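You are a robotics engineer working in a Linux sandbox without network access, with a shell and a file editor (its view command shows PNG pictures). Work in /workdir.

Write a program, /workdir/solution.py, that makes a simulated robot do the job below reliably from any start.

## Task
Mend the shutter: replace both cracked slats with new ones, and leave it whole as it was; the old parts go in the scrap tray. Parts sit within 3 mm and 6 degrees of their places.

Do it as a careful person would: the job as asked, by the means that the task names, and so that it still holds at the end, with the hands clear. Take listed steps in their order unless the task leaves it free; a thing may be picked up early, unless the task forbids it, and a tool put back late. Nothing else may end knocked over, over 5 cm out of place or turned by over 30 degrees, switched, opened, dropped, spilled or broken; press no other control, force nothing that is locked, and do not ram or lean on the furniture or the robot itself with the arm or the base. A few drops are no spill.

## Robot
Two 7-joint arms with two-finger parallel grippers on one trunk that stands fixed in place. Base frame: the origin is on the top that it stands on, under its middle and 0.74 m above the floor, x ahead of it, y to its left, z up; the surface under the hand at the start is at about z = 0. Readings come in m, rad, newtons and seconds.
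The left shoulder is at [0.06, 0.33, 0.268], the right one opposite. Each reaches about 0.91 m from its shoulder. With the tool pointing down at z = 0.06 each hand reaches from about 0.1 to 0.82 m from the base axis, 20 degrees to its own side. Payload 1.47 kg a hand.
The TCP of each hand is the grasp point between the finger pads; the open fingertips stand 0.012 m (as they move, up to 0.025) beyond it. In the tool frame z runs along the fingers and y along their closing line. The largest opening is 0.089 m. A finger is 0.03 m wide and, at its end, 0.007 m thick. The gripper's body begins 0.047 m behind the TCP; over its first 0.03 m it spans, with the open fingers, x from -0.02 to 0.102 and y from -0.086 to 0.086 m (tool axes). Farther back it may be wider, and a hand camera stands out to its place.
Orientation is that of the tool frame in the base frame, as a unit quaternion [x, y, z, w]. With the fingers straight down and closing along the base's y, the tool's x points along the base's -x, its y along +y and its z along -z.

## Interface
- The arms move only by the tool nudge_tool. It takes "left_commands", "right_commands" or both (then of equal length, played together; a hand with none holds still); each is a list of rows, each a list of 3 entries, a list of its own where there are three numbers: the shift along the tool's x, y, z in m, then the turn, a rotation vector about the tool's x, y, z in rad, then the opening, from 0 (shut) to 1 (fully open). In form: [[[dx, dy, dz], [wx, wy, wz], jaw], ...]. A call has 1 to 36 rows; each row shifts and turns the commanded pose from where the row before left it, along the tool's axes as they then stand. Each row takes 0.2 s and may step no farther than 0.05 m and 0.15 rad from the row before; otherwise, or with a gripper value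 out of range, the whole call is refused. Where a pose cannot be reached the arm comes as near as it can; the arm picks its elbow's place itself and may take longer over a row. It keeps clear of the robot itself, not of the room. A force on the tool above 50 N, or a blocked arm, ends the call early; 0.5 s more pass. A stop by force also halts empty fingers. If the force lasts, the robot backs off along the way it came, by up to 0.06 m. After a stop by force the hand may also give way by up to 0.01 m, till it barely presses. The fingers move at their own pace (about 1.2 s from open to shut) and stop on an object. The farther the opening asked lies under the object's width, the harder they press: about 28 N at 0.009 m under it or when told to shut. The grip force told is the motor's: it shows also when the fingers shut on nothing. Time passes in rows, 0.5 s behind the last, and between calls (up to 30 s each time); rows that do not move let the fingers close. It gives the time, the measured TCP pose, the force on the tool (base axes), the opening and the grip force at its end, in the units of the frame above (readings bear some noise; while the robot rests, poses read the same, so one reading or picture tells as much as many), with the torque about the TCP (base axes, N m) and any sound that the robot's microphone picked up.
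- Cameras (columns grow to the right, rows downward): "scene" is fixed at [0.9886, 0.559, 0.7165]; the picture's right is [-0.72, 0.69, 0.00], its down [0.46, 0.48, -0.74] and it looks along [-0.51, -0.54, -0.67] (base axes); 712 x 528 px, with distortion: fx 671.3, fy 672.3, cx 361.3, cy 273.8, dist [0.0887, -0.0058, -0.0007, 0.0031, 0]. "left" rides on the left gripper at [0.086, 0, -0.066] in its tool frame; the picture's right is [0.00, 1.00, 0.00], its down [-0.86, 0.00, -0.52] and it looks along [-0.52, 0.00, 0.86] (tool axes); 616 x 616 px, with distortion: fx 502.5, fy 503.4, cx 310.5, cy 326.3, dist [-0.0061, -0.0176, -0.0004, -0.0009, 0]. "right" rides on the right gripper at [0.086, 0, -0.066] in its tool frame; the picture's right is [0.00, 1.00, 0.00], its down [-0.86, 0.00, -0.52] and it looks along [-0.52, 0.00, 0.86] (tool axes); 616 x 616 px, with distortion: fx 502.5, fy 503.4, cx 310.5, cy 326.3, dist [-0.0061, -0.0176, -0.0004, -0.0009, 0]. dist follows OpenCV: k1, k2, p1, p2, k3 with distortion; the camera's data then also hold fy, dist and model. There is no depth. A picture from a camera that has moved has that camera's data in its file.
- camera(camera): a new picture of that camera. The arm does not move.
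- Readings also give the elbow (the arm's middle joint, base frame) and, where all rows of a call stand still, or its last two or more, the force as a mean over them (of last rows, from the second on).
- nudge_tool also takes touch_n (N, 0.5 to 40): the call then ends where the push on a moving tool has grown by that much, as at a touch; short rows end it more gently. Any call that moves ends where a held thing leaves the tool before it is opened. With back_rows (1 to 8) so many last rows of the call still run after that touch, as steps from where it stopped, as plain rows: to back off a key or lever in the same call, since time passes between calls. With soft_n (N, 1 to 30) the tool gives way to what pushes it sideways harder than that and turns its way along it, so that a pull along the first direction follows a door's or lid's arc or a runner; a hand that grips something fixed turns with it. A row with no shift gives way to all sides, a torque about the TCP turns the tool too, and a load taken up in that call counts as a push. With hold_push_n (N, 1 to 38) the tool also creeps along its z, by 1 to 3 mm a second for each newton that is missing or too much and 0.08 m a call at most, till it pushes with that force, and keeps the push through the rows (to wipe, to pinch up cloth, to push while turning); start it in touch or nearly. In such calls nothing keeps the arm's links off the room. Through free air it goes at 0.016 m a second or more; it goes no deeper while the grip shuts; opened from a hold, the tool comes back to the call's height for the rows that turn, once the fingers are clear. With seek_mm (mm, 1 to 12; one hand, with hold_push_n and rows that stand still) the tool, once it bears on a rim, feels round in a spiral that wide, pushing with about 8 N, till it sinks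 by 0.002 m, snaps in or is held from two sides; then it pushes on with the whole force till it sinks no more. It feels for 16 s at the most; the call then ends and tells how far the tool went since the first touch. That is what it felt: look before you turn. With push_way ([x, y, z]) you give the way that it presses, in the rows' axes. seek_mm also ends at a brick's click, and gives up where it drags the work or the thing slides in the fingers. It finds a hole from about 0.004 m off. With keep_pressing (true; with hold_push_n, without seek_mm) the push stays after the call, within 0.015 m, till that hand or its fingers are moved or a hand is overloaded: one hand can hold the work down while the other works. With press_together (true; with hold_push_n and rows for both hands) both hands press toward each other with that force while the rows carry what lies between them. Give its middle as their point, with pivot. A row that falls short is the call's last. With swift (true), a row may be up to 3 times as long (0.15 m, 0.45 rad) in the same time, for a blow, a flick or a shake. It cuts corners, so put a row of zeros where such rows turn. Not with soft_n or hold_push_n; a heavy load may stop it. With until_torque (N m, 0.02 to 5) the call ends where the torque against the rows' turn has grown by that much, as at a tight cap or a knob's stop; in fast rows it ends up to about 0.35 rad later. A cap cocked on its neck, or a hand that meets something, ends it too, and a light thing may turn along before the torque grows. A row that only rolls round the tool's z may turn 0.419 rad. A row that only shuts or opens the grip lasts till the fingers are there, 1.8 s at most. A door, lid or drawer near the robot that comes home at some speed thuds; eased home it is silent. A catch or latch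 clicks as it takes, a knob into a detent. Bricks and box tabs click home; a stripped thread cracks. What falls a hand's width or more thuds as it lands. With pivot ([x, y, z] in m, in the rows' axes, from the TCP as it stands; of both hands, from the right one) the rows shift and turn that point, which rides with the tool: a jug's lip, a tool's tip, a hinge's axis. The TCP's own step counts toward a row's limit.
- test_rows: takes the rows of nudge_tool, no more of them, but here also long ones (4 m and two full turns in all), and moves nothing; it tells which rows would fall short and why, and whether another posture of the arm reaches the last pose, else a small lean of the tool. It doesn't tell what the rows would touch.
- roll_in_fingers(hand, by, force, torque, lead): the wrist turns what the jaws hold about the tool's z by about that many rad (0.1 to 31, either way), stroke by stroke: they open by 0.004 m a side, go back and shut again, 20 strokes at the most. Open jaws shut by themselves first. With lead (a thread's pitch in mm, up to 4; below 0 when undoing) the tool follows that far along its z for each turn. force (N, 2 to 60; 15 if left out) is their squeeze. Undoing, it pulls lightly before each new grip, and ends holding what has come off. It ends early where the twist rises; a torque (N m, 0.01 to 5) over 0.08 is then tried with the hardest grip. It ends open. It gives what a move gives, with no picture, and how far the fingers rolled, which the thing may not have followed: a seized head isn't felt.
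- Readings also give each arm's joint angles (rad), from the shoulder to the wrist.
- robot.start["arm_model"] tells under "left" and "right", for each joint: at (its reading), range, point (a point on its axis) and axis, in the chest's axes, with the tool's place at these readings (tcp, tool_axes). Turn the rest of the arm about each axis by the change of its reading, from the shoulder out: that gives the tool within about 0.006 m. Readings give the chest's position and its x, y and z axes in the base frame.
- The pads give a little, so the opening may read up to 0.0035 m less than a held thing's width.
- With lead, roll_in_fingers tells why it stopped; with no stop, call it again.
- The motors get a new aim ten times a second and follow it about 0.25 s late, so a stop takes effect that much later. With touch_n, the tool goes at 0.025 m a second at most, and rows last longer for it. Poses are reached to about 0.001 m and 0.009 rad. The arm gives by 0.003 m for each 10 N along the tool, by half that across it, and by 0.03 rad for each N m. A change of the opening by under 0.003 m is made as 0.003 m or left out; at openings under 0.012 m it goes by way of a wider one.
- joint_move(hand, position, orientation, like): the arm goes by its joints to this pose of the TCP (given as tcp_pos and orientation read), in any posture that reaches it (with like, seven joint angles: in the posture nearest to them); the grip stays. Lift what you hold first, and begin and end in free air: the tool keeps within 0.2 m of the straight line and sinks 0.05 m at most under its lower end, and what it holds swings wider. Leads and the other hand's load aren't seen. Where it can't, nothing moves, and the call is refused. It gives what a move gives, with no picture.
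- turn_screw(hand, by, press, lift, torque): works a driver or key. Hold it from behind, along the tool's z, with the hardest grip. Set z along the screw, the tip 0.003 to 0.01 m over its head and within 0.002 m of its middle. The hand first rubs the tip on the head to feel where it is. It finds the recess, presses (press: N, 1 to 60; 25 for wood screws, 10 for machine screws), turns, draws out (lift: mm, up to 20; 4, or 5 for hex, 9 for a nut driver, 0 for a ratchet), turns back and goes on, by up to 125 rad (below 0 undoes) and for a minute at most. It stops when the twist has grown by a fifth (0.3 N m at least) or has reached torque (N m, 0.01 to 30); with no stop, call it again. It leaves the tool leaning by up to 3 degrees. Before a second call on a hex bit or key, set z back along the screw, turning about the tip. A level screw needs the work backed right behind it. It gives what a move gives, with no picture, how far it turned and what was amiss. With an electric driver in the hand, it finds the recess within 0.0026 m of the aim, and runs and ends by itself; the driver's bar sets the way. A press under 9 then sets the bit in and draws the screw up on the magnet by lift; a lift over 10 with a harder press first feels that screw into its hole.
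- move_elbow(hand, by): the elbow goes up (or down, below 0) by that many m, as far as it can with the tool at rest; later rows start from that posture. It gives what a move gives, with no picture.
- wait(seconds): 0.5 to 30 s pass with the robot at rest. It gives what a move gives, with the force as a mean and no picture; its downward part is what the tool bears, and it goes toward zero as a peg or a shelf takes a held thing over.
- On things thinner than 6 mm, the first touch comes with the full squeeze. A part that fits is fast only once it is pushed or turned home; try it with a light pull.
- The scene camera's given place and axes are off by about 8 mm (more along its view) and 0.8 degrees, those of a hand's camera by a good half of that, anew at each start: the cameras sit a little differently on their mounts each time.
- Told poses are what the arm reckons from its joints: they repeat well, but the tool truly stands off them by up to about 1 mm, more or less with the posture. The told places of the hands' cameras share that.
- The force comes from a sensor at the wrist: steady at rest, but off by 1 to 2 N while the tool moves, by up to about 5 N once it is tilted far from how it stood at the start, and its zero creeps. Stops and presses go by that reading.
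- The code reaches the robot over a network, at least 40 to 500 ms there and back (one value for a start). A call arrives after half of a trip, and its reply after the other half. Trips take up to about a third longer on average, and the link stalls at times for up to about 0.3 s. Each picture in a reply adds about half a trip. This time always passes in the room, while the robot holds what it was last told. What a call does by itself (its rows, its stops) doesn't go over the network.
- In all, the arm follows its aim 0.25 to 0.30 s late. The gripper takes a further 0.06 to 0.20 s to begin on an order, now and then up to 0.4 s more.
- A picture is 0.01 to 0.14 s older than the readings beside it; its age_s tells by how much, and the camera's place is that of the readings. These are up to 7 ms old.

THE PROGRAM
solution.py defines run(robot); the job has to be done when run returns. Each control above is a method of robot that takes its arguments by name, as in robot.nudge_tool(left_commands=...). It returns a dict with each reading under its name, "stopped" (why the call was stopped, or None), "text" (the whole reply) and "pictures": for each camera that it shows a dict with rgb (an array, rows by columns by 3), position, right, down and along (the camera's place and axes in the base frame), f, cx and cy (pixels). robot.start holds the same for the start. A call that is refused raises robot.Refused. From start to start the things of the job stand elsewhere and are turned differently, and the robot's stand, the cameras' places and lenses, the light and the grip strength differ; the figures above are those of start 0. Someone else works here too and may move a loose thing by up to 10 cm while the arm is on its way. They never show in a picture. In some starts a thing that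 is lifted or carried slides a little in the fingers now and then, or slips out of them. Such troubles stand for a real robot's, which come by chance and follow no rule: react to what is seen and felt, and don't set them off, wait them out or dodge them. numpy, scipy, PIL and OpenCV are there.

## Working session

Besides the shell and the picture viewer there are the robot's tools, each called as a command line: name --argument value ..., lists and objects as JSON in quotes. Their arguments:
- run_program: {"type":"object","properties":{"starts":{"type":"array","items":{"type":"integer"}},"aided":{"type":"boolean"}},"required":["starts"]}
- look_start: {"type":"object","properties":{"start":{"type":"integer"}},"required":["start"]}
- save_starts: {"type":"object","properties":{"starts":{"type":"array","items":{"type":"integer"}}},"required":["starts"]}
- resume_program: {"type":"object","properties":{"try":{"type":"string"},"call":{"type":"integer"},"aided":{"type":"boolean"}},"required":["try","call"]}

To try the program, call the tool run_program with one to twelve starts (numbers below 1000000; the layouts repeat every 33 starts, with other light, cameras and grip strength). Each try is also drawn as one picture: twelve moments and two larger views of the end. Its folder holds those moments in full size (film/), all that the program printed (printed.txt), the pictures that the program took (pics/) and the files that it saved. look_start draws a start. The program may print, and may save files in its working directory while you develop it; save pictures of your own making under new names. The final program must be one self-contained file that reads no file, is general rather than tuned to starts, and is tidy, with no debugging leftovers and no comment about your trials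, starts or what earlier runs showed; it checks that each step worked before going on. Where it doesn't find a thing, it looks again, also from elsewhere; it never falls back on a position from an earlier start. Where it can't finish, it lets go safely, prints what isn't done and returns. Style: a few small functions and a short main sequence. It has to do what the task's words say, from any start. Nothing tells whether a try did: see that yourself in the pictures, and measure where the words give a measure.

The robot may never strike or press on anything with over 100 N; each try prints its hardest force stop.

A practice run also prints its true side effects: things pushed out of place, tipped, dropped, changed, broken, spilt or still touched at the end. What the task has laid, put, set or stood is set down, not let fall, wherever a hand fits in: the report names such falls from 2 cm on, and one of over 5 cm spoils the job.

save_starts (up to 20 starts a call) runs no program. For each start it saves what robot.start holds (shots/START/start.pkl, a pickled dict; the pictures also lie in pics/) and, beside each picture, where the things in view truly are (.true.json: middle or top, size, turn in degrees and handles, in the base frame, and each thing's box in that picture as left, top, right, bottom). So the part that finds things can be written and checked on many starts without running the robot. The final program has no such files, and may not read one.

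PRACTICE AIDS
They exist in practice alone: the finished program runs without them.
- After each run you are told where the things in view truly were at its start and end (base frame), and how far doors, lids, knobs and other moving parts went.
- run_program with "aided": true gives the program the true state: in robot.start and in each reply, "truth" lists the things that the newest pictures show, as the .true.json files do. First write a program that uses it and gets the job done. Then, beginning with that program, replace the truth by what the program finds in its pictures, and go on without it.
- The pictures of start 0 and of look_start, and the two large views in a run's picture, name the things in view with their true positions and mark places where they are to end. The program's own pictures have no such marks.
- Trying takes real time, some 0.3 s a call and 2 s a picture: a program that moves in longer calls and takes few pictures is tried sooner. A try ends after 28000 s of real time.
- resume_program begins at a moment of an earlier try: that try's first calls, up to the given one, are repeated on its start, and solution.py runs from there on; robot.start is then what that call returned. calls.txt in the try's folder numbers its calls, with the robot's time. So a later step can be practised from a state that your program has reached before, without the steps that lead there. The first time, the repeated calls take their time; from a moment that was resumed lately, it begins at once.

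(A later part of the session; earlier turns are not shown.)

run_program --starts '[231,233,234,237,240,242,244,246,250,253,258,261]'

```text
start 231: the program ran to its end; ended at 304 s after 187 calls; force stops 0; side effects: none; picture: runs/031_start231/film.png
truly, at the start (base frame, m): shutter slat middle [0.485, -0.04, 0.03], turned 90.0 degrees; shutter slat middle [0.485, 0.0, 0.03], turned 90.0 degrees; shutter slat middle [0.495, 0.33, 0.032], turned -174.0 degrees; shutter slat middle [0.495, 0.39, 0.032], turned -174.0 degrees; shutter slat middle [0.485, 0.12, 0.03], turned 90.0 degrees; shutter slat middle [0.485, 0.16, 0.03], turned 90.0 degrees; cover strip middle [0.574, 0.06, 0.053], turned 90.0 degrees; cover strip middle [0.396, 0.06, 0.053], turned 90.0 degrees; cracked slat middle [0.485, 0.04, 0.03], turned 90.0 degrees; cracked slat middle [0.485, 0.08, 0.03], turned 90.0 degrees; scrap tray top [0.495, -0.25, 0.014], turned 90.0 degrees; shutter leaflet middle [0.189, 0.032, 0.133], turned 87.0 degrees; shutter frame middle [0.483, 0.06, 0.033], turned 90.0 degrees; shutter work board middle [0.505, 0.06, 0.014], turned 90.0 degrees; scrap tray middle [0.495, -0.25, 0.023], turned 90.0 degrees
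truly, at the end (base frame, m): shutter slat middle [0.486, -0.04, 0.029], turned 90.0 degrees; shutter slat middle [0.486, 0.0, 0.029], turned 90.0 degrees; shutter slat middle [0.487, 0.04, 0.029], turned 90.0 degrees; shutter slat middle [0.486, 0.08, 0.029], turned 90.0 degrees; shutter slat middle [0.486, 0.12, 0.029], turned 90.0 degrees; shutter slat middle [0.486, 0.16, 0.029], turned 90.0 degrees; cover strip middle [0.575, 0.06, 0.053], turned 90.0 degrees; cover strip middle [0.397, 0.06, 0.053], turned 90.0 degrees; cracked slat middle [0.486, -0.274, 0.018], turned 89.0 degrees; cracked slat middle [0.486, -0.227, 0.018], turned 89.0 degrees; scrap tray top [0.496, -0.252, 0.014], turned 90.0 degrees; shutter frame middle [0.484, 0.06, 0.033], turned 90.0 degrees; shutter work board middle [0.505, 0.06, 0.014], turned 90.0 degrees; shutter leaflet middle [0.189, 0.032, 0.133], turned 87.0 degrees; scrap tray middle [0.496, -0.252, 0.023], turned 90.0 degrees
Done: both cracked slats are replaced and lie in the scrap tray, and the cover strips are back on.

start 233: the program ran to its end; ended at 281 s after 186 calls; force stops 0; side effects: none; picture: runs/031_start233/film.png
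truly, at the start (base frame, m): shutter slat middle [0.485, -0.09, 0.03], turned 90.0 degrees; shutter slat middle [0.485, -0.05, 0.03], turned 90.0 degrees; shutter slat middle [0.495, 0.28, 0.032], turned -174.0 degrees; shutter slat middle [0.495, 0.34, 0.032], turned -174.0 degrees; shutter slat middle [0.485, 0.07, 0.03], turned 90.0 degrees; shutter slat middle [0.485, 0.11, 0.03], turned 90.0 degrees; cover strip middle [0.574, 0.01, 0.053], turned 90.0 degrees; cover strip middle [0.396, 0.01, 0.053], turned 90.0 degrees; cracked slat middle [0.485, -0.01, 0.03], turned 90.0 degrees; cracked slat middle [0.485, 0.03, 0.03], turned 90.0 degrees; scrap tray top [0.495, -0.3, 0.014], turned 90.0 degrees; shutter leaflet middle [0.188, 0.057, 0.133], turned 89.0 degrees; shutter frame middle [0.483, 0.01, 0.033], turned 90.0 degrees; scrap tray middle [0.495, -0.3, 0.023], turned 90.0 degrees; shutter work board middle [0.505, 0.01, 0.014], turned 90.0 degrees
truly, at the end (base frame, m): shutter slat middle [0.486, -0.091, 0.029], turned 90.0 degrees; shutter slat middle [0.486, -0.051, 0.029], turned 90.0 degrees; shutter slat middle [0.486, -0.011, 0.029], turned 90.0 degrees; shutter slat middle [0.485, 0.029, 0.029], turned 90.0 degrees; shutter slat middle [0.486, 0.069, 0.029], turned 90.0 degrees; shutter slat middle [0.486, 0.109, 0.029], turned 90.0 degrees; cover strip middle [0.575, 0.009, 0.053], turned 90.0 degrees; cover strip middle [0.397, 0.009, 0.053], turned 90.0 degrees; cracked slat middle [0.486, -0.327, 0.018], turned 90.0 degrees; cracked slat middle [0.484, -0.278, 0.018], turned 89.0 degrees; scrap tray top [0.496, -0.301, 0.014], turned 90.0 degrees; shutter frame middle [0.484, 0.009, 0.033], turned 90.0 degrees; shutter work board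 middle [0.505, 0.01, 0.014], turned 90.0 degrees; scrap tray middle [0.496, -0.301, 0.023], turned 90.0 degrees; shutter leaflet middle [0.188, 0.057, 0.133], turned 89.0 degrees
Done: both cracked slats are replaced and lie in the scrap tray, and the cover strips are back on.

start 234: the program ran to its end; ended at 318 s after 201 calls; force stops 0; side effects: none; picture: runs/031_start234/film.png
truly, at the start (base frame, m): shutter slat middle [0.485, -0.09, 0.03], turned 90.0 degrees; shutter slat middle [0.485, -0.05, 0.03], turned 90.0 degrees; shutter slat middle [0.495, 0.28, 0.032], turned -174.0 degrees; shutter slat middle [0.495, 0.34, 0.032], turned -174.0 degrees; shutter slat middle [0.485, 0.07, 0.03], turned 90.0 degrees; shutter slat middle [0.485, 0.11, 0.03], turned 90.0 degrees; cover strip middle [0.574, 0.01, 0.053], turned 90.0 degrees; cover strip middle [0.396, 0.01, 0.053], turned 90.0 degrees; cracked slat middle [0.485, -0.01, 0.03], turned 90.0 degrees; cracked slat middle [0.485, 0.03, 0.03], turned 90.0 degrees; scrap tray top [0.495, -0.3, 0.014], turned 90.0 degrees; scrap tray middle [0.495, -0.3, 0.023], turned 90.0 degrees; shutter leaflet middle [0.211, 0.037, 0.133], turned 88.0 degrees; shutter frame middle [0.483, 0.01, 0.033], turned 90.0 degrees; shutter work board middle [0.505, 0.01, 0.014], turned 90.0 degrees
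truly, at the end (base frame, m): shutter slat middle [0.486, -0.091, 0.029], turned 90.0 degrees; shutter slat middle [0.486, -0.051, 0.029], turned 90.0 degrees; shutter slat middle [0.486, -0.011, 0.029], turned 90.0 degrees; shutter slat middle [0.485, 0.029, 0.029], turned 90.0 degrees; shutter slat middle [0.486, 0.069, 0.029], turned 90.0 degrees; shutter slat middle [0.486, 0.109, 0.029], turned 90.0 degrees; cover strip middle [0.575, 0.009, 0.053], turned 90.0 degrees; cover strip middle [0.397, 0.009, 0.053], turned 90.0 degrees; cracked slat middle [0.483, -0.323, 0.018], turned 89.0 degrees; cracked slat middle [0.485, -0.278, 0.018], turned 89.0 degrees; scrap tray top [0.496, -0.301, 0.014], turned 90.0 degrees; shutter frame middle [0.484, 0.009, 0.033], turned 90.0 degrees; shutter work board middle [0.506, 0.01, 0.014], turned 90.0 degrees; shutter leaflet middle [0.211, 0.037, 0.133], turned 88.0 degrees; scrap tray middle [0.496, -0.301, 0.023], turned 90.0 degrees
Done: both cracked slats are replaced and lie in the scrap tray, and the cover strips are back on.

start 237: the program ran to its end; ended at 299 s after 190 calls; force stops 0; side effects: none; picture: runs/031_start237/film.png
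truly, at the start (base frame, m): shutter slat middle [0.485, -0.04, 0.03], turned 90.0 degrees; shutter slat middle [0.485, 0.0, 0.03], turned 90.0 degrees; shutter slat middle [0.495, 0.33, 0.032], turned -174.0 degrees; shutter slat middle [0.495, 0.39, 0.032], turned -174.0 degrees; shutter slat middle [0.485, 0.12, 0.03], turned 90.0 degrees; shutter slat middle [0.485, 0.16, 0.03], turned 90.0 degrees; cover strip middle [0.574, 0.06, 0.053], turned 90.0 degrees; cover strip middle [0.396, 0.06, 0.053], turned 90.0 degrees; cracked slat middle [0.485, 0.04, 0.03], turned 90.0 degrees; cracked slat middle [0.485, 0.08, 0.03], turned 90.0 degrees; scrap tray top [0.495, -0.25, 0.014], turned 90.0 degrees; scrap tray middle [0.495, -0.25, 0.023], turned 90.0 degrees; shutter leaflet middle [0.229, -0.023, 0.133], turned 90.0 degrees; shutter frame middle [0.483, 0.06, 0.033], turned 90.0 degrees; shutter work board middle [0.505, 0.06, 0.014], turned 90.0 degrees
truly, at the end (base frame, m): shutter slat middle [0.486, -0.041, 0.029], turned 90.0 degrees; shutter slat middle [0.486, -0.001, 0.029], turned 90.0 degrees; shutter slat middle [0.487, 0.039, 0.029], turned 90.0 degrees; shutter slat middle [0.486, 0.079, 0.029], turned 90.0 degrees; shutter slat middle [0.486, 0.119, 0.029], turned 90.0 degrees; shutter slat middle [0.486, 0.159, 0.029], turned 90.0 degrees; cover strip middle [0.575, 0.059, 0.053], turned 90.0 degrees; cover strip middle [0.397, 0.059, 0.053], turned 90.0 degrees; cracked slat middle [0.485, -0.272, 0.018], turned 89.0 degrees; cracked slat middle [0.484, -0.226, 0.018], turned 89.0 degrees; scrap tray top [0.496, -0.251, 0.014], turned 90.0 degrees; shutter frame middle [0.484, 0.059, 0.033], turned 90.0 degrees; shutter work board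 middle [0.505, 0.06, 0.014], turned 90.0 degrees; shutter leaflet middle [0.229, -0.023, 0.133], turned 90.0 degrees; scrap tray middle [0.496, -0.251, 0.023], turned 90.0 degrees
Done: both cracked slats are replaced and lie in the scrap tray, and the cover strips are back on.

start 240: the program ran to its end; ended at 415 s after 226 calls; force stops 0; side effects: none; picture: runs/031_start240/film.png
truly, at the start (base frame, m): shutter slat middle [0.385, -0.018, 0.03], turned 45.0 degrees; shutter slat middle [0.414, 0.011, 0.03], turned 45.0 degrees; shutter slat middle [0.654, 0.237, 0.032], turned 141.0 degrees; shutter slat middle [0.696, 0.279, 0.032], turned 141.0 degrees; shutter slat middle [0.499, 0.096, 0.03], turned 45.0 degrees; shutter slat middle [0.527, 0.124, 0.03], turned 45.0 degrees; cover strip middle [0.519, -0.01, 0.053], turned 45.0 degrees; cover strip middle [0.393, 0.116, 0.053], turned 45.0 degrees; cracked slat middle [0.442, 0.039, 0.03], turned 45.0 degrees; cracked slat middle [0.47, 0.067, 0.03], turned 45.0 degrees; scrap tray top [0.244, -0.173, 0.014], turned 45.0 degrees; shutter leaflet middle [0.299, 0.32, 0.133], turned 51.0 degrees; shutter frame middle [0.454, 0.055, 0.033], turned 45.0 degrees; shutter work board middle [0.47, 0.039, 0.014], turned 45.0 degrees; scrap tray middle [0.244, -0.173, 0.023], turned 45.0 degrees
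truly, at the end (base frame, m): shutter slat middle [0.386, -0.018, 0.029], turned 45.0 degrees; shutter slat middle [0.414, 0.01, 0.029], turned 45.0 degrees; shutter slat middle [0.442, 0.039, 0.029], turned 45.0 degrees; shutter slat middle [0.471, 0.067, 0.029], turned 45.0 degrees; shutter slat middle [0.499, 0.095, 0.029], turned 45.0 degrees; shutter slat middle [0.527, 0.124, 0.029], turned 45.0 degrees; cover strip middle [0.52, -0.01, 0.053], turned 45.0 degrees; cover strip middle [0.394, 0.116, 0.053], turned 45.0 degrees; cracked slat middle [0.227, -0.181, 0.018], turned 45.0 degrees; cracked slat middle [0.253, -0.148, 0.018], turned 44.0 degrees; scrap tray top [0.245, -0.173, 0.014], turned 45.0 degrees; shutter frame middle [0.455, 0.055, 0.033], turned 45.0 degrees; shutter work board middle [0.471, 0.039, 0.014], turned 45.0 degrees; scrap tray middle [0.245, -0.173, 0.023], turned 45.0 degrees; shutter leaflet middle [0.3, 0.32, 0.133], turned 51.0 degrees
Trouble in scrap_slat: the part slipped out of the fingers.
Trouble in fit_strip: the part is not where it was seen.
Done: both cracked slats are replaced and lie in the scrap tray, and the cover strips are back on.

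start 242: the program ran to its end; ended at 282 s after 191 calls; force stops 0; side effects: none; picture: runs/031_start242/film.png
truly, at the start (base frame, m): shutter slat middle [0.385, -0.088, 0.03], turned 45.0 degrees; shutter slat middle [0.414, -0.06, 0.03], turned 45.0 degrees; shutter slat middle [0.654, 0.166, 0.032], turned 141.0 degrees; shutter slat middle [0.697, 0.209, 0.032], turned 141.0 degrees; shutter slat middle [0.499, 0.025, 0.03], turned 45.0 degrees; shutter slat middle [0.527, 0.053, 0.03], turned 45.0 degrees; cover strip middle [0.519, -0.081, 0.053], turned 45.0 degrees; cover strip middle [0.393, 0.045, 0.053], turned 45.0 degrees; cracked slat middle [0.442, -0.032, 0.03], turned 45.0 degrees; cracked slat middle [0.47, -0.003, 0.03], turned 45.0 degrees; scrap tray top [0.244, -0.244, 0.014], turned 45.0 degrees; shutter frame middle [0.454, -0.016, 0.033], turned 45.0 degrees; shutter work board middle [0.47, -0.032, 0.014], turned 45.0 degrees; scrap tray middle [0.244, -0.244, 0.023], turned 45.0 degrees
truly, at the end (base frame, m): shutter slat middle [0.386, -0.088, 0.029], turned 45.0 degrees; shutter slat middle [0.414, -0.06, 0.029], turned 45.0 degrees; shutter slat middle [0.442, -0.031, 0.029], turned 45.0 degrees; shutter slat middle [0.471, -0.003, 0.029], turned 45.0 degrees; shutter slat middle [0.499, 0.025, 0.029], turned 45.0 degrees; shutter slat middle [0.527, 0.053, 0.029], turned 45.0 degrees; cover strip middle [0.52, -0.08, 0.053], turned 45.0 degrees; cover strip middle [0.394, 0.045, 0.053], turned 45.0 degrees; cracked slat middle [0.222, -0.253, 0.018], turned 44.0 degrees; cracked slat middle [0.253, -0.221, 0.018], turned 45.0 degrees; scrap tray top [0.244, -0.245, 0.014], turned 45.0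 degrees; shutter frame middle [0.455, -0.016, 0.033], turned 45.0 degrees; shutter work board middle [0.471, -0.032, 0.014], turned 45.0 degrees; scrap tray middle [0.244, -0.245, 0.023], turned 45.0 degrees
Done: both cracked slats are replaced and lie in the scrap tray, and the cover strips are back on.

start 244: the program ran to its end; ended at 333 s after 195 calls; force stops 0; side effects: none; picture: runs/031_start244/film.png
truly, at the start (base frame, m): shutter slat middle [0.485, -0.04, 0.03], turned 90.0 degrees; shutter slat middle [0.485, 0.0, 0.03], turned 90.0 degrees; shutter slat middle [0.495, 0.33, 0.032], turned -174.0 degrees; shutter slat middle [0.495, 0.39, 0.032], turned -174.0 degrees; shutter slat middle [0.485, 0.12, 0.03], turned 90.0 degrees; shutter slat middle [0.485, 0.16, 0.03], turned 90.0 degrees; cover strip middle [0.574, 0.06, 0.053], turned 90.0 degrees; cover strip middle [0.396, 0.06, 0.053], turned 90.0 degrees; cracked slat middle [0.485, 0.04, 0.03], turned 90.0 degrees; cracked slat middle [0.485, 0.08, 0.03], turned 90.0 degrees; scrap tray top [0.495, -0.25, 0.014], turned 90.0 degrees; scrap tray middle [0.495, -0.25, 0.023], turned 90.0 degrees; shutter frame middle [0.483, 0.06, 0.033], turned 90.0 degrees; shutter leaflet middle [0.211, 0.048, 0.133], turned 92.0 degrees; shutter work board middle [0.505, 0.06, 0.014], turned 90.0 degrees
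truly, at the end (base frame, m): shutter slat middle [0.486, -0.041, 0.029], turned 90.0 degrees; shutter slat middle [0.486, -0.001, 0.029], turned 90.0 degrees; shutter slat middle [0.486, 0.039, 0.029], turned 90.0 degrees; shutter slat middle [0.487, 0.079, 0.029], turned 90.0 degrees; shutter slat middle [0.486, 0.119, 0.029], turned 90.0 degrees; shutter slat middle [0.486, 0.159, 0.029], turned 90.0 degrees; cover strip middle [0.575, 0.059, 0.053], turned 90.0 degrees; cover strip middle [0.397, 0.059, 0.053], turned 90.0 degrees; cracked slat middle [0.484, -0.273, 0.018], turned 90.0 degrees; cracked slat middle [0.485, -0.228, 0.018], turned 89.0 degrees; scrap tray top [0.496, -0.251, 0.014], turned 90.0 degrees; shutter frame middle [0.484, 0.059, 0.033], turned 90.0 degrees; shutter work board middle [0.506, 0.06, 0.014], turned 90.0 degrees; shutter leaflet middle [0.211, 0.048, 0.133], turned 92.0 degrees; scrap tray middle [0.496, -0.251, 0.023], turned 90.0 degrees
Done: both cracked slats are replaced and lie in the scrap tray, and the cover strips are back on.

start 246: the program ran to its end; ended at 326 s after 193 calls; force stops 0; side effects: none; picture: runs/031_start246/film.png
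truly, at the start (base frame, m): shutter slat middle [0.315, -0.018, 0.03], turned 45.0 degrees; shutter slat middle [0.343, 0.011, 0.03], turned 45.0 degrees; shutter slat middle [0.583, 0.237, 0.032], turned 141.0 degrees; shutter slat middle [0.626, 0.279, 0.032], turned 141.0 degrees; shutter slat middle [0.428, 0.096, 0.03], turned 45.0 degrees; shutter slat middle [0.456, 0.124, 0.03], turned 45.0 degrees; cover strip middle [0.448, -0.01, 0.053], turned 45.0 degrees; cover strip middle [0.322, 0.116, 0.053], turned 45.0 degrees; cracked slat middle [0.371, 0.039, 0.03], turned 45.0 degrees; cracked slat middle [0.4, 0.067, 0.03], turned 45.0 degrees; scrap tray top [0.173, -0.173, 0.014], turned 45.0 degrees; shutter leaflet middle [0.256, 0.296, 0.133], turned 45.0 degrees; shutter frame middle [0.384, 0.055, 0.033], turned 45.0 degrees; shutter work board middle [0.4, 0.039, 0.014], turned 45.0 degrees
truly, at the end (base frame, m): shutter slat middle [0.315, -0.018, 0.029], turned 45.0 degrees; shutter slat middle [0.343, 0.01, 0.029], turned 45.0 degrees; shutter slat middle [0.371, 0.039, 0.029], turned 45.0 degrees; shutter slat middle [0.4, 0.066, 0.029], turned 45.0 degrees; shutter slat middle [0.428, 0.095, 0.029], turned 45.0 degrees; shutter slat middle [0.456, 0.123, 0.029], turned 45.0 degrees; cover strip middle [0.449, -0.01, 0.053], turned 45.0 degrees; cover strip middle [0.323, 0.115, 0.053], turned 45.0 degrees; cracked slat middle [0.151, -0.183, 0.018], turned 44.0 degrees; cracked slat middle [0.181, -0.151, 0.018], turned 44.0 degrees; scrap tray top [0.174, -0.175, 0.014], turned 45.0 degrees; shutter frame middle [0.384, 0.054, 0.033], turned 45.0 degrees; shutter work board middle [0.4, 0.039, 0.014], turned 45.0 degrees; scrap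 tray middle [0.174, -0.175, 0.023], turned 45.0 degrees; shutter leaflet middle [0.256, 0.296, 0.133], turned 45.0 degrees
Done: both cracked slats are replaced and lie in the scrap tray, and the cover strips are back on.

start 250: the program ran to its end; ended at 276 s after 189 calls; force stops 0; side effects: none; picture: runs/031_start250/film.png
truly, at the start (base frame, m): shutter slat middle [0.485, -0.04, 0.03], turned 90.0 degrees; shutter slat middle [0.485, 0.0, 0.03], turned 90.0 degrees; shutter slat middle [0.495, 0.33, 0.032], turned -174.0 degrees; shutter slat middle [0.495, 0.39, 0.032], turned -174.0 degrees; shutter slat middle [0.485, 0.12, 0.03], turned 90.0 degrees; shutter slat middle [0.485, 0.16, 0.03], turned 90.0 degrees; cover strip middle [0.574, 0.06, 0.053], turned 90.0 degrees; cover strip middle [0.396, 0.06, 0.053], turned 90.0 degrees; cracked slat middle [0.485, 0.04, 0.03], turned 90.0 degrees; cracked slat middle [0.485, 0.08, 0.03], turned 90.0 degrees; scrap tray top [0.495, -0.25, 0.014], turned 90.0 degrees; shutter frame middle [0.483, 0.06, 0.033], turned 90.0 degrees; shutter work board middle [0.505, 0.06, 0.014], turned 90.0 degrees; shutter leaflet middle [0.196, 0.032, 0.133], turned 86.0 degrees; scrap tray middle [0.495, -0.25, 0.023], turned 90.0 degrees
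truly, at the end (base frame, m): shutter slat middle [0.486, -0.041, 0.029], turned 90.0 degrees; shutter slat middle [0.486, -0.001, 0.029], turned 90.0 degrees; shutter slat middle [0.486, 0.039, 0.029], turned 90.0 degrees; shutter slat middle [0.485, 0.079, 0.029], turned 90.0 degrees; shutter slat middle [0.486, 0.119, 0.029], turned 90.0 degrees; shutter slat middle [0.486, 0.159, 0.029], turned 90.0 degrees; cover strip middle [0.575, 0.06, 0.053], turned 90.0 degrees; cover strip middle [0.397, 0.06, 0.053], turned 90.0 degrees; cracked slat middle [0.483, -0.271, 0.018], turned 88.0 degrees; cracked slat middle [0.481, -0.233, 0.018], turned 88.0 degrees; scrap tray top [0.497, -0.251, 0.014], turned 90.0 degrees; shutter frame middle [0.484, 0.06, 0.033], turned 90.0 degrees; shutter work board middle [0.505, 0.06, 0.014], turned 90.0 degrees; shutter leaflet middle [0.196, 0.032, 0.133], turned 86.0 degrees; scrap tray middle [0.497, -0.251, 0.023], turned 90.0 degrees
Done: both cracked slats are replaced and lie in the scrap tray, and the cover strips are back on.

start 253: the program ran to its end; ended at 348 s after 201 calls; force stops 0; side effects: none; picture: runs/031_start253/film.png
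truly, at the start (base frame, m): shutter slat middle [0.385, -0.018, 0.03], turned 45.0 degrees; shutter slat middle [0.414, 0.011, 0.03], turned 45.0 degrees; shutter slat middle [0.654, 0.237, 0.032], turned 141.0 degrees; shutter slat middle [0.697, 0.279, 0.032], turned 141.0 degrees; shutter slat middle [0.499, 0.096, 0.03], turned 45.0 degrees; shutter slat middle [0.527, 0.124, 0.03], turned 45.0 degrees; cover strip middle [0.519, -0.01, 0.053], turned 45.0 degrees; cover strip middle [0.393, 0.116, 0.053], turned 45.0 degrees; cracked slat middle [0.442, 0.039, 0.03], turned 45.0 degrees; cracked slat middle [0.47, 0.067, 0.03], turned 45.0 degrees; scrap tray top [0.244, -0.173, 0.014], turned 45.0 degrees; shutter leaflet middle [0.232, 0.25, 0.133], turned 50.0 degrees; shutter frame middle [0.454, 0.055, 0.033], turned 45.0 degrees; shutter work board middle [0.47, 0.039, 0.014], turned 45.0 degrees; scrap tray middle [0.244, -0.173, 0.023], turned 45.0 degrees
truly, at the end (base frame, m): shutter slat middle [0.387, -0.018, 0.029], turned 45.0 degrees; shutter slat middle [0.415, 0.01, 0.029], turned 45.0 degrees; shutter slat middle [0.443, 0.038, 0.029], turned 45.0 degrees; shutter slat middle [0.471, 0.067, 0.029], turned 45.0 degrees; shutter slat middle [0.5, 0.095, 0.029], turned 45.0 degrees; shutter slat middle [0.528, 0.123, 0.029], turned 45.0 degrees; cover strip middle [0.52, -0.01, 0.053], turned 45.0 degrees; cover strip middle [0.395, 0.116, 0.053], turned 45.0 degrees; cracked slat middle [0.223, -0.181, 0.018], turned 46.0 degrees; cracked slat middle [0.255, -0.15, 0.018], turned 44.0 degrees; scrap tray top [0.244, -0.174, 0.014], turned 45.0 degrees; shutter frame middle [0.456, 0.055, 0.033], turned 45.0 degrees; shutter work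 board middle [0.471, 0.039, 0.014], turned 45.0 degrees; scrap tray middle [0.244, -0.174, 0.023], turned 45.0 degrees; shutter leaflet middle [0.232, 0.25, 0.133], turned 50.0 degrees
Done: both cracked slats are replaced and lie in the scrap tray, and the cover strips are back on.

start 258: the program ran to its end; ended at 306 s after 191 calls; force stops 0; side effects: none; picture: runs/031_start258/film.png
truly, at the start (base frame, m): shutter slat middle [0.385, -0.018, 0.03], turned 45.0 degrees; shutter slat middle [0.414, 0.011, 0.03], turned 45.0 degrees; shutter slat middle [0.654, 0.237, 0.032], turned 141.0 degrees; shutter slat middle [0.697, 0.279, 0.032], turned 141.0 degrees; shutter slat middle [0.499, 0.096, 0.03], turned 45.0 degrees; shutter slat middle [0.527, 0.124, 0.03], turned 45.0 degrees; cover strip middle [0.519, -0.01, 0.053], turned 45.0 degrees; cover strip middle [0.393, 0.116, 0.053], turned 45.0 degrees; cracked slat middle [0.442, 0.039, 0.03], turned 45.0 degrees; cracked slat middle [0.47, 0.067, 0.03], turned 45.0 degrees; scrap tray top [0.244, -0.173, 0.014], turned 45.0 degrees; shutter leaflet middle [0.293, 0.312, 0.133], turned 41.0 degrees; shutter frame middle [0.454, 0.055, 0.033], turned 45.0 degrees; shutter work board middle [0.47, 0.039, 0.014], turned 45.0 degrees
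truly, at the end (base frame, m): shutter slat middle [0.386, -0.018, 0.029], turned 45.0 degrees; shutter slat middle [0.414, 0.011, 0.029], turned 45.0 degrees; shutter slat middle [0.442, 0.039, 0.029], turned 45.0 degrees; shutter slat middle [0.47, 0.068, 0.029], turned 45.0 degrees; shutter slat middle [0.499, 0.096, 0.029], turned 45.0 degrees; shutter slat middle [0.527, 0.124, 0.029], turned 45.0 degrees; cover strip middle [0.52, -0.009, 0.053], turned 45.0 degrees; cover strip middle [0.394, 0.116, 0.053], turned 45.0 degrees; cracked slat middle [0.223, -0.182, 0.018], turned 44.0 degrees; cracked slat middle [0.254, -0.151, 0.018], turned 44.0 degrees; scrap tray top [0.245, -0.176, 0.014], turned 45.0 degrees; shutter frame middle [0.455, 0.055, 0.033], turned 45.0 degrees; shutter work board middle [0.471, 0.039, 0.014], turned 45.0 degrees; scrap tray middle [0.245, -0.176, 0.023], turned 45.0 degrees; shutter leaflet middle [0.299, 0.307, 0.133], turned 43.0 degrees
Done: both cracked slats are replaced and lie in the scrap tray, and the cover strips are back on.

start 261: the program ran to its end; ended at 295 s after 203 calls; force stops 0; side effects: none; picture: runs/031_start261/film.png
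truly, at the start (base frame, m): shutter slat middle [0.435, -0.09, 0.03], turned 90.0 degrees; shutter slat middle [0.435, -0.05, 0.03], turned 90.0 degrees; shutter slat middle [0.445, 0.28, 0.032], turned -174.0 degrees; shutter slat middle [0.445, 0.34, 0.032], turned -174.0 degrees; shutter slat middle [0.435, 0.07, 0.03], turned 90.0 degrees; shutter slat middle [0.435, 0.11, 0.03], turned 90.0 degrees; cover strip middle [0.524, 0.01, 0.053], turned 90.0 degrees; cover strip middle [0.346, 0.01, 0.053], turned 90.0 degrees; cracked slat middle [0.435, -0.01, 0.03], turned 90.0 degrees; cracked slat middle [0.435, 0.03, 0.03], turned 90.0 degrees; scrap tray top [0.445, -0.3, 0.014], turned 90.0 degrees; scrap tray middle [0.445, -0.3, 0.023], turned 90.0 degrees; shutter leaflet middle [0.179, 0.029, 0.133], turned 90.0 degrees; shutter frame middle [0.433, 0.01, 0.033], turned 90.0 degrees; shutter work board middle [0.455, 0.01, 0.014], turned 90.0 degrees
truly, at the end (base frame, m): shutter slat middle [0.436, -0.091, 0.029], turned 90.0 degrees; shutter slat middle [0.436, -0.051, 0.029], turned 90.0 degrees; shutter slat middle [0.435, -0.011, 0.029], turned 90.0 degrees; shutter slat middle [0.436, 0.029, 0.029], turned 90.0 degrees; shutter slat middle [0.436, 0.069, 0.029], turned 90.0 degrees; shutter slat middle [0.436, 0.109, 0.029], turned 90.0 degrees; cover strip middle [0.525, 0.009, 0.053], turned 90.0 degrees; cover strip middle [0.347, 0.009, 0.053], turned 90.0 degrees; cracked slat middle [0.434, -0.324, 0.018], turned 90.0 degrees; cracked slat middle [0.435, -0.277, 0.018], turned 90.0 degrees; scrap tray top [0.445, -0.301, 0.014], turned 90.0 degrees; shutter frame middle [0.433, 0.009, 0.033], turned 90.0 degrees; shutter work board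 middle [0.455, 0.01, 0.014], turned 90.0 degrees; shutter leaflet middle [0.179, 0.029, 0.133], turned 90.0 degrees; scrap tray middle [0.445, -0.301, 0.023], turned 90.0 degrees
Done: both cracked slats are replaced and lie in the scrap tray, and the cover strips are back on.
```

View /workdir/runs/031_start240/film.png

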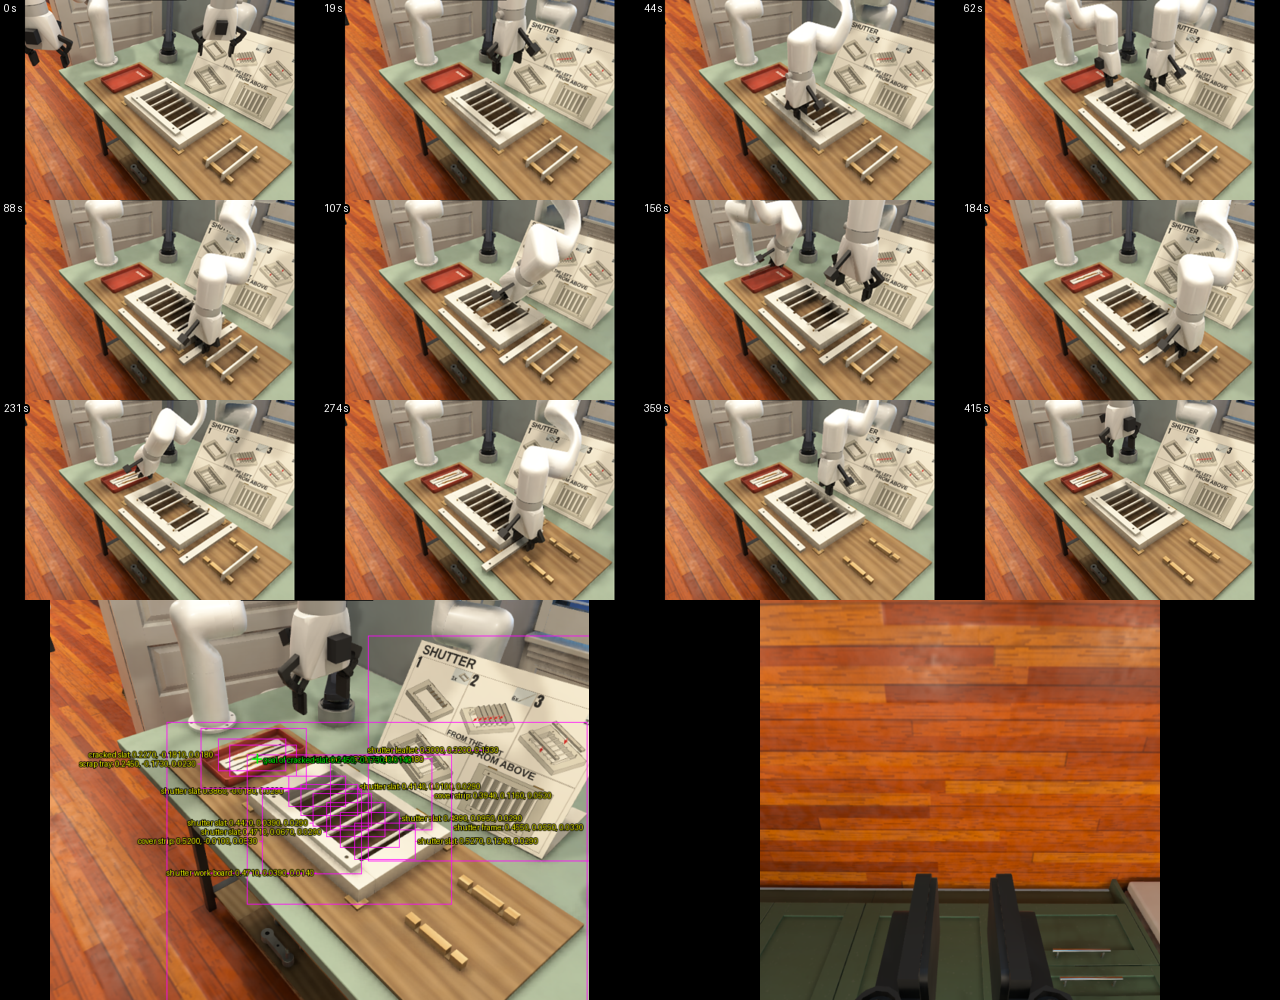

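```bash
cd /workdir && cmp final.py solution.py && md5sum solution.py && ls runs/031_start240 && cat runs/031_start240/printed.txt
```

```text
2b56f8d72de87fe5ae0d20ddb1b19049  solution.py
calls.txt
film
film.png
pics
printed.txt
solution.py
Trouble in scrap_slat: the part slipped out of the fingers.
Trouble in fit_strip: the part is not where it was seen.
Done: both cracked slats are replaced and lie in the scrap tray, and the cover strips are back on.
```

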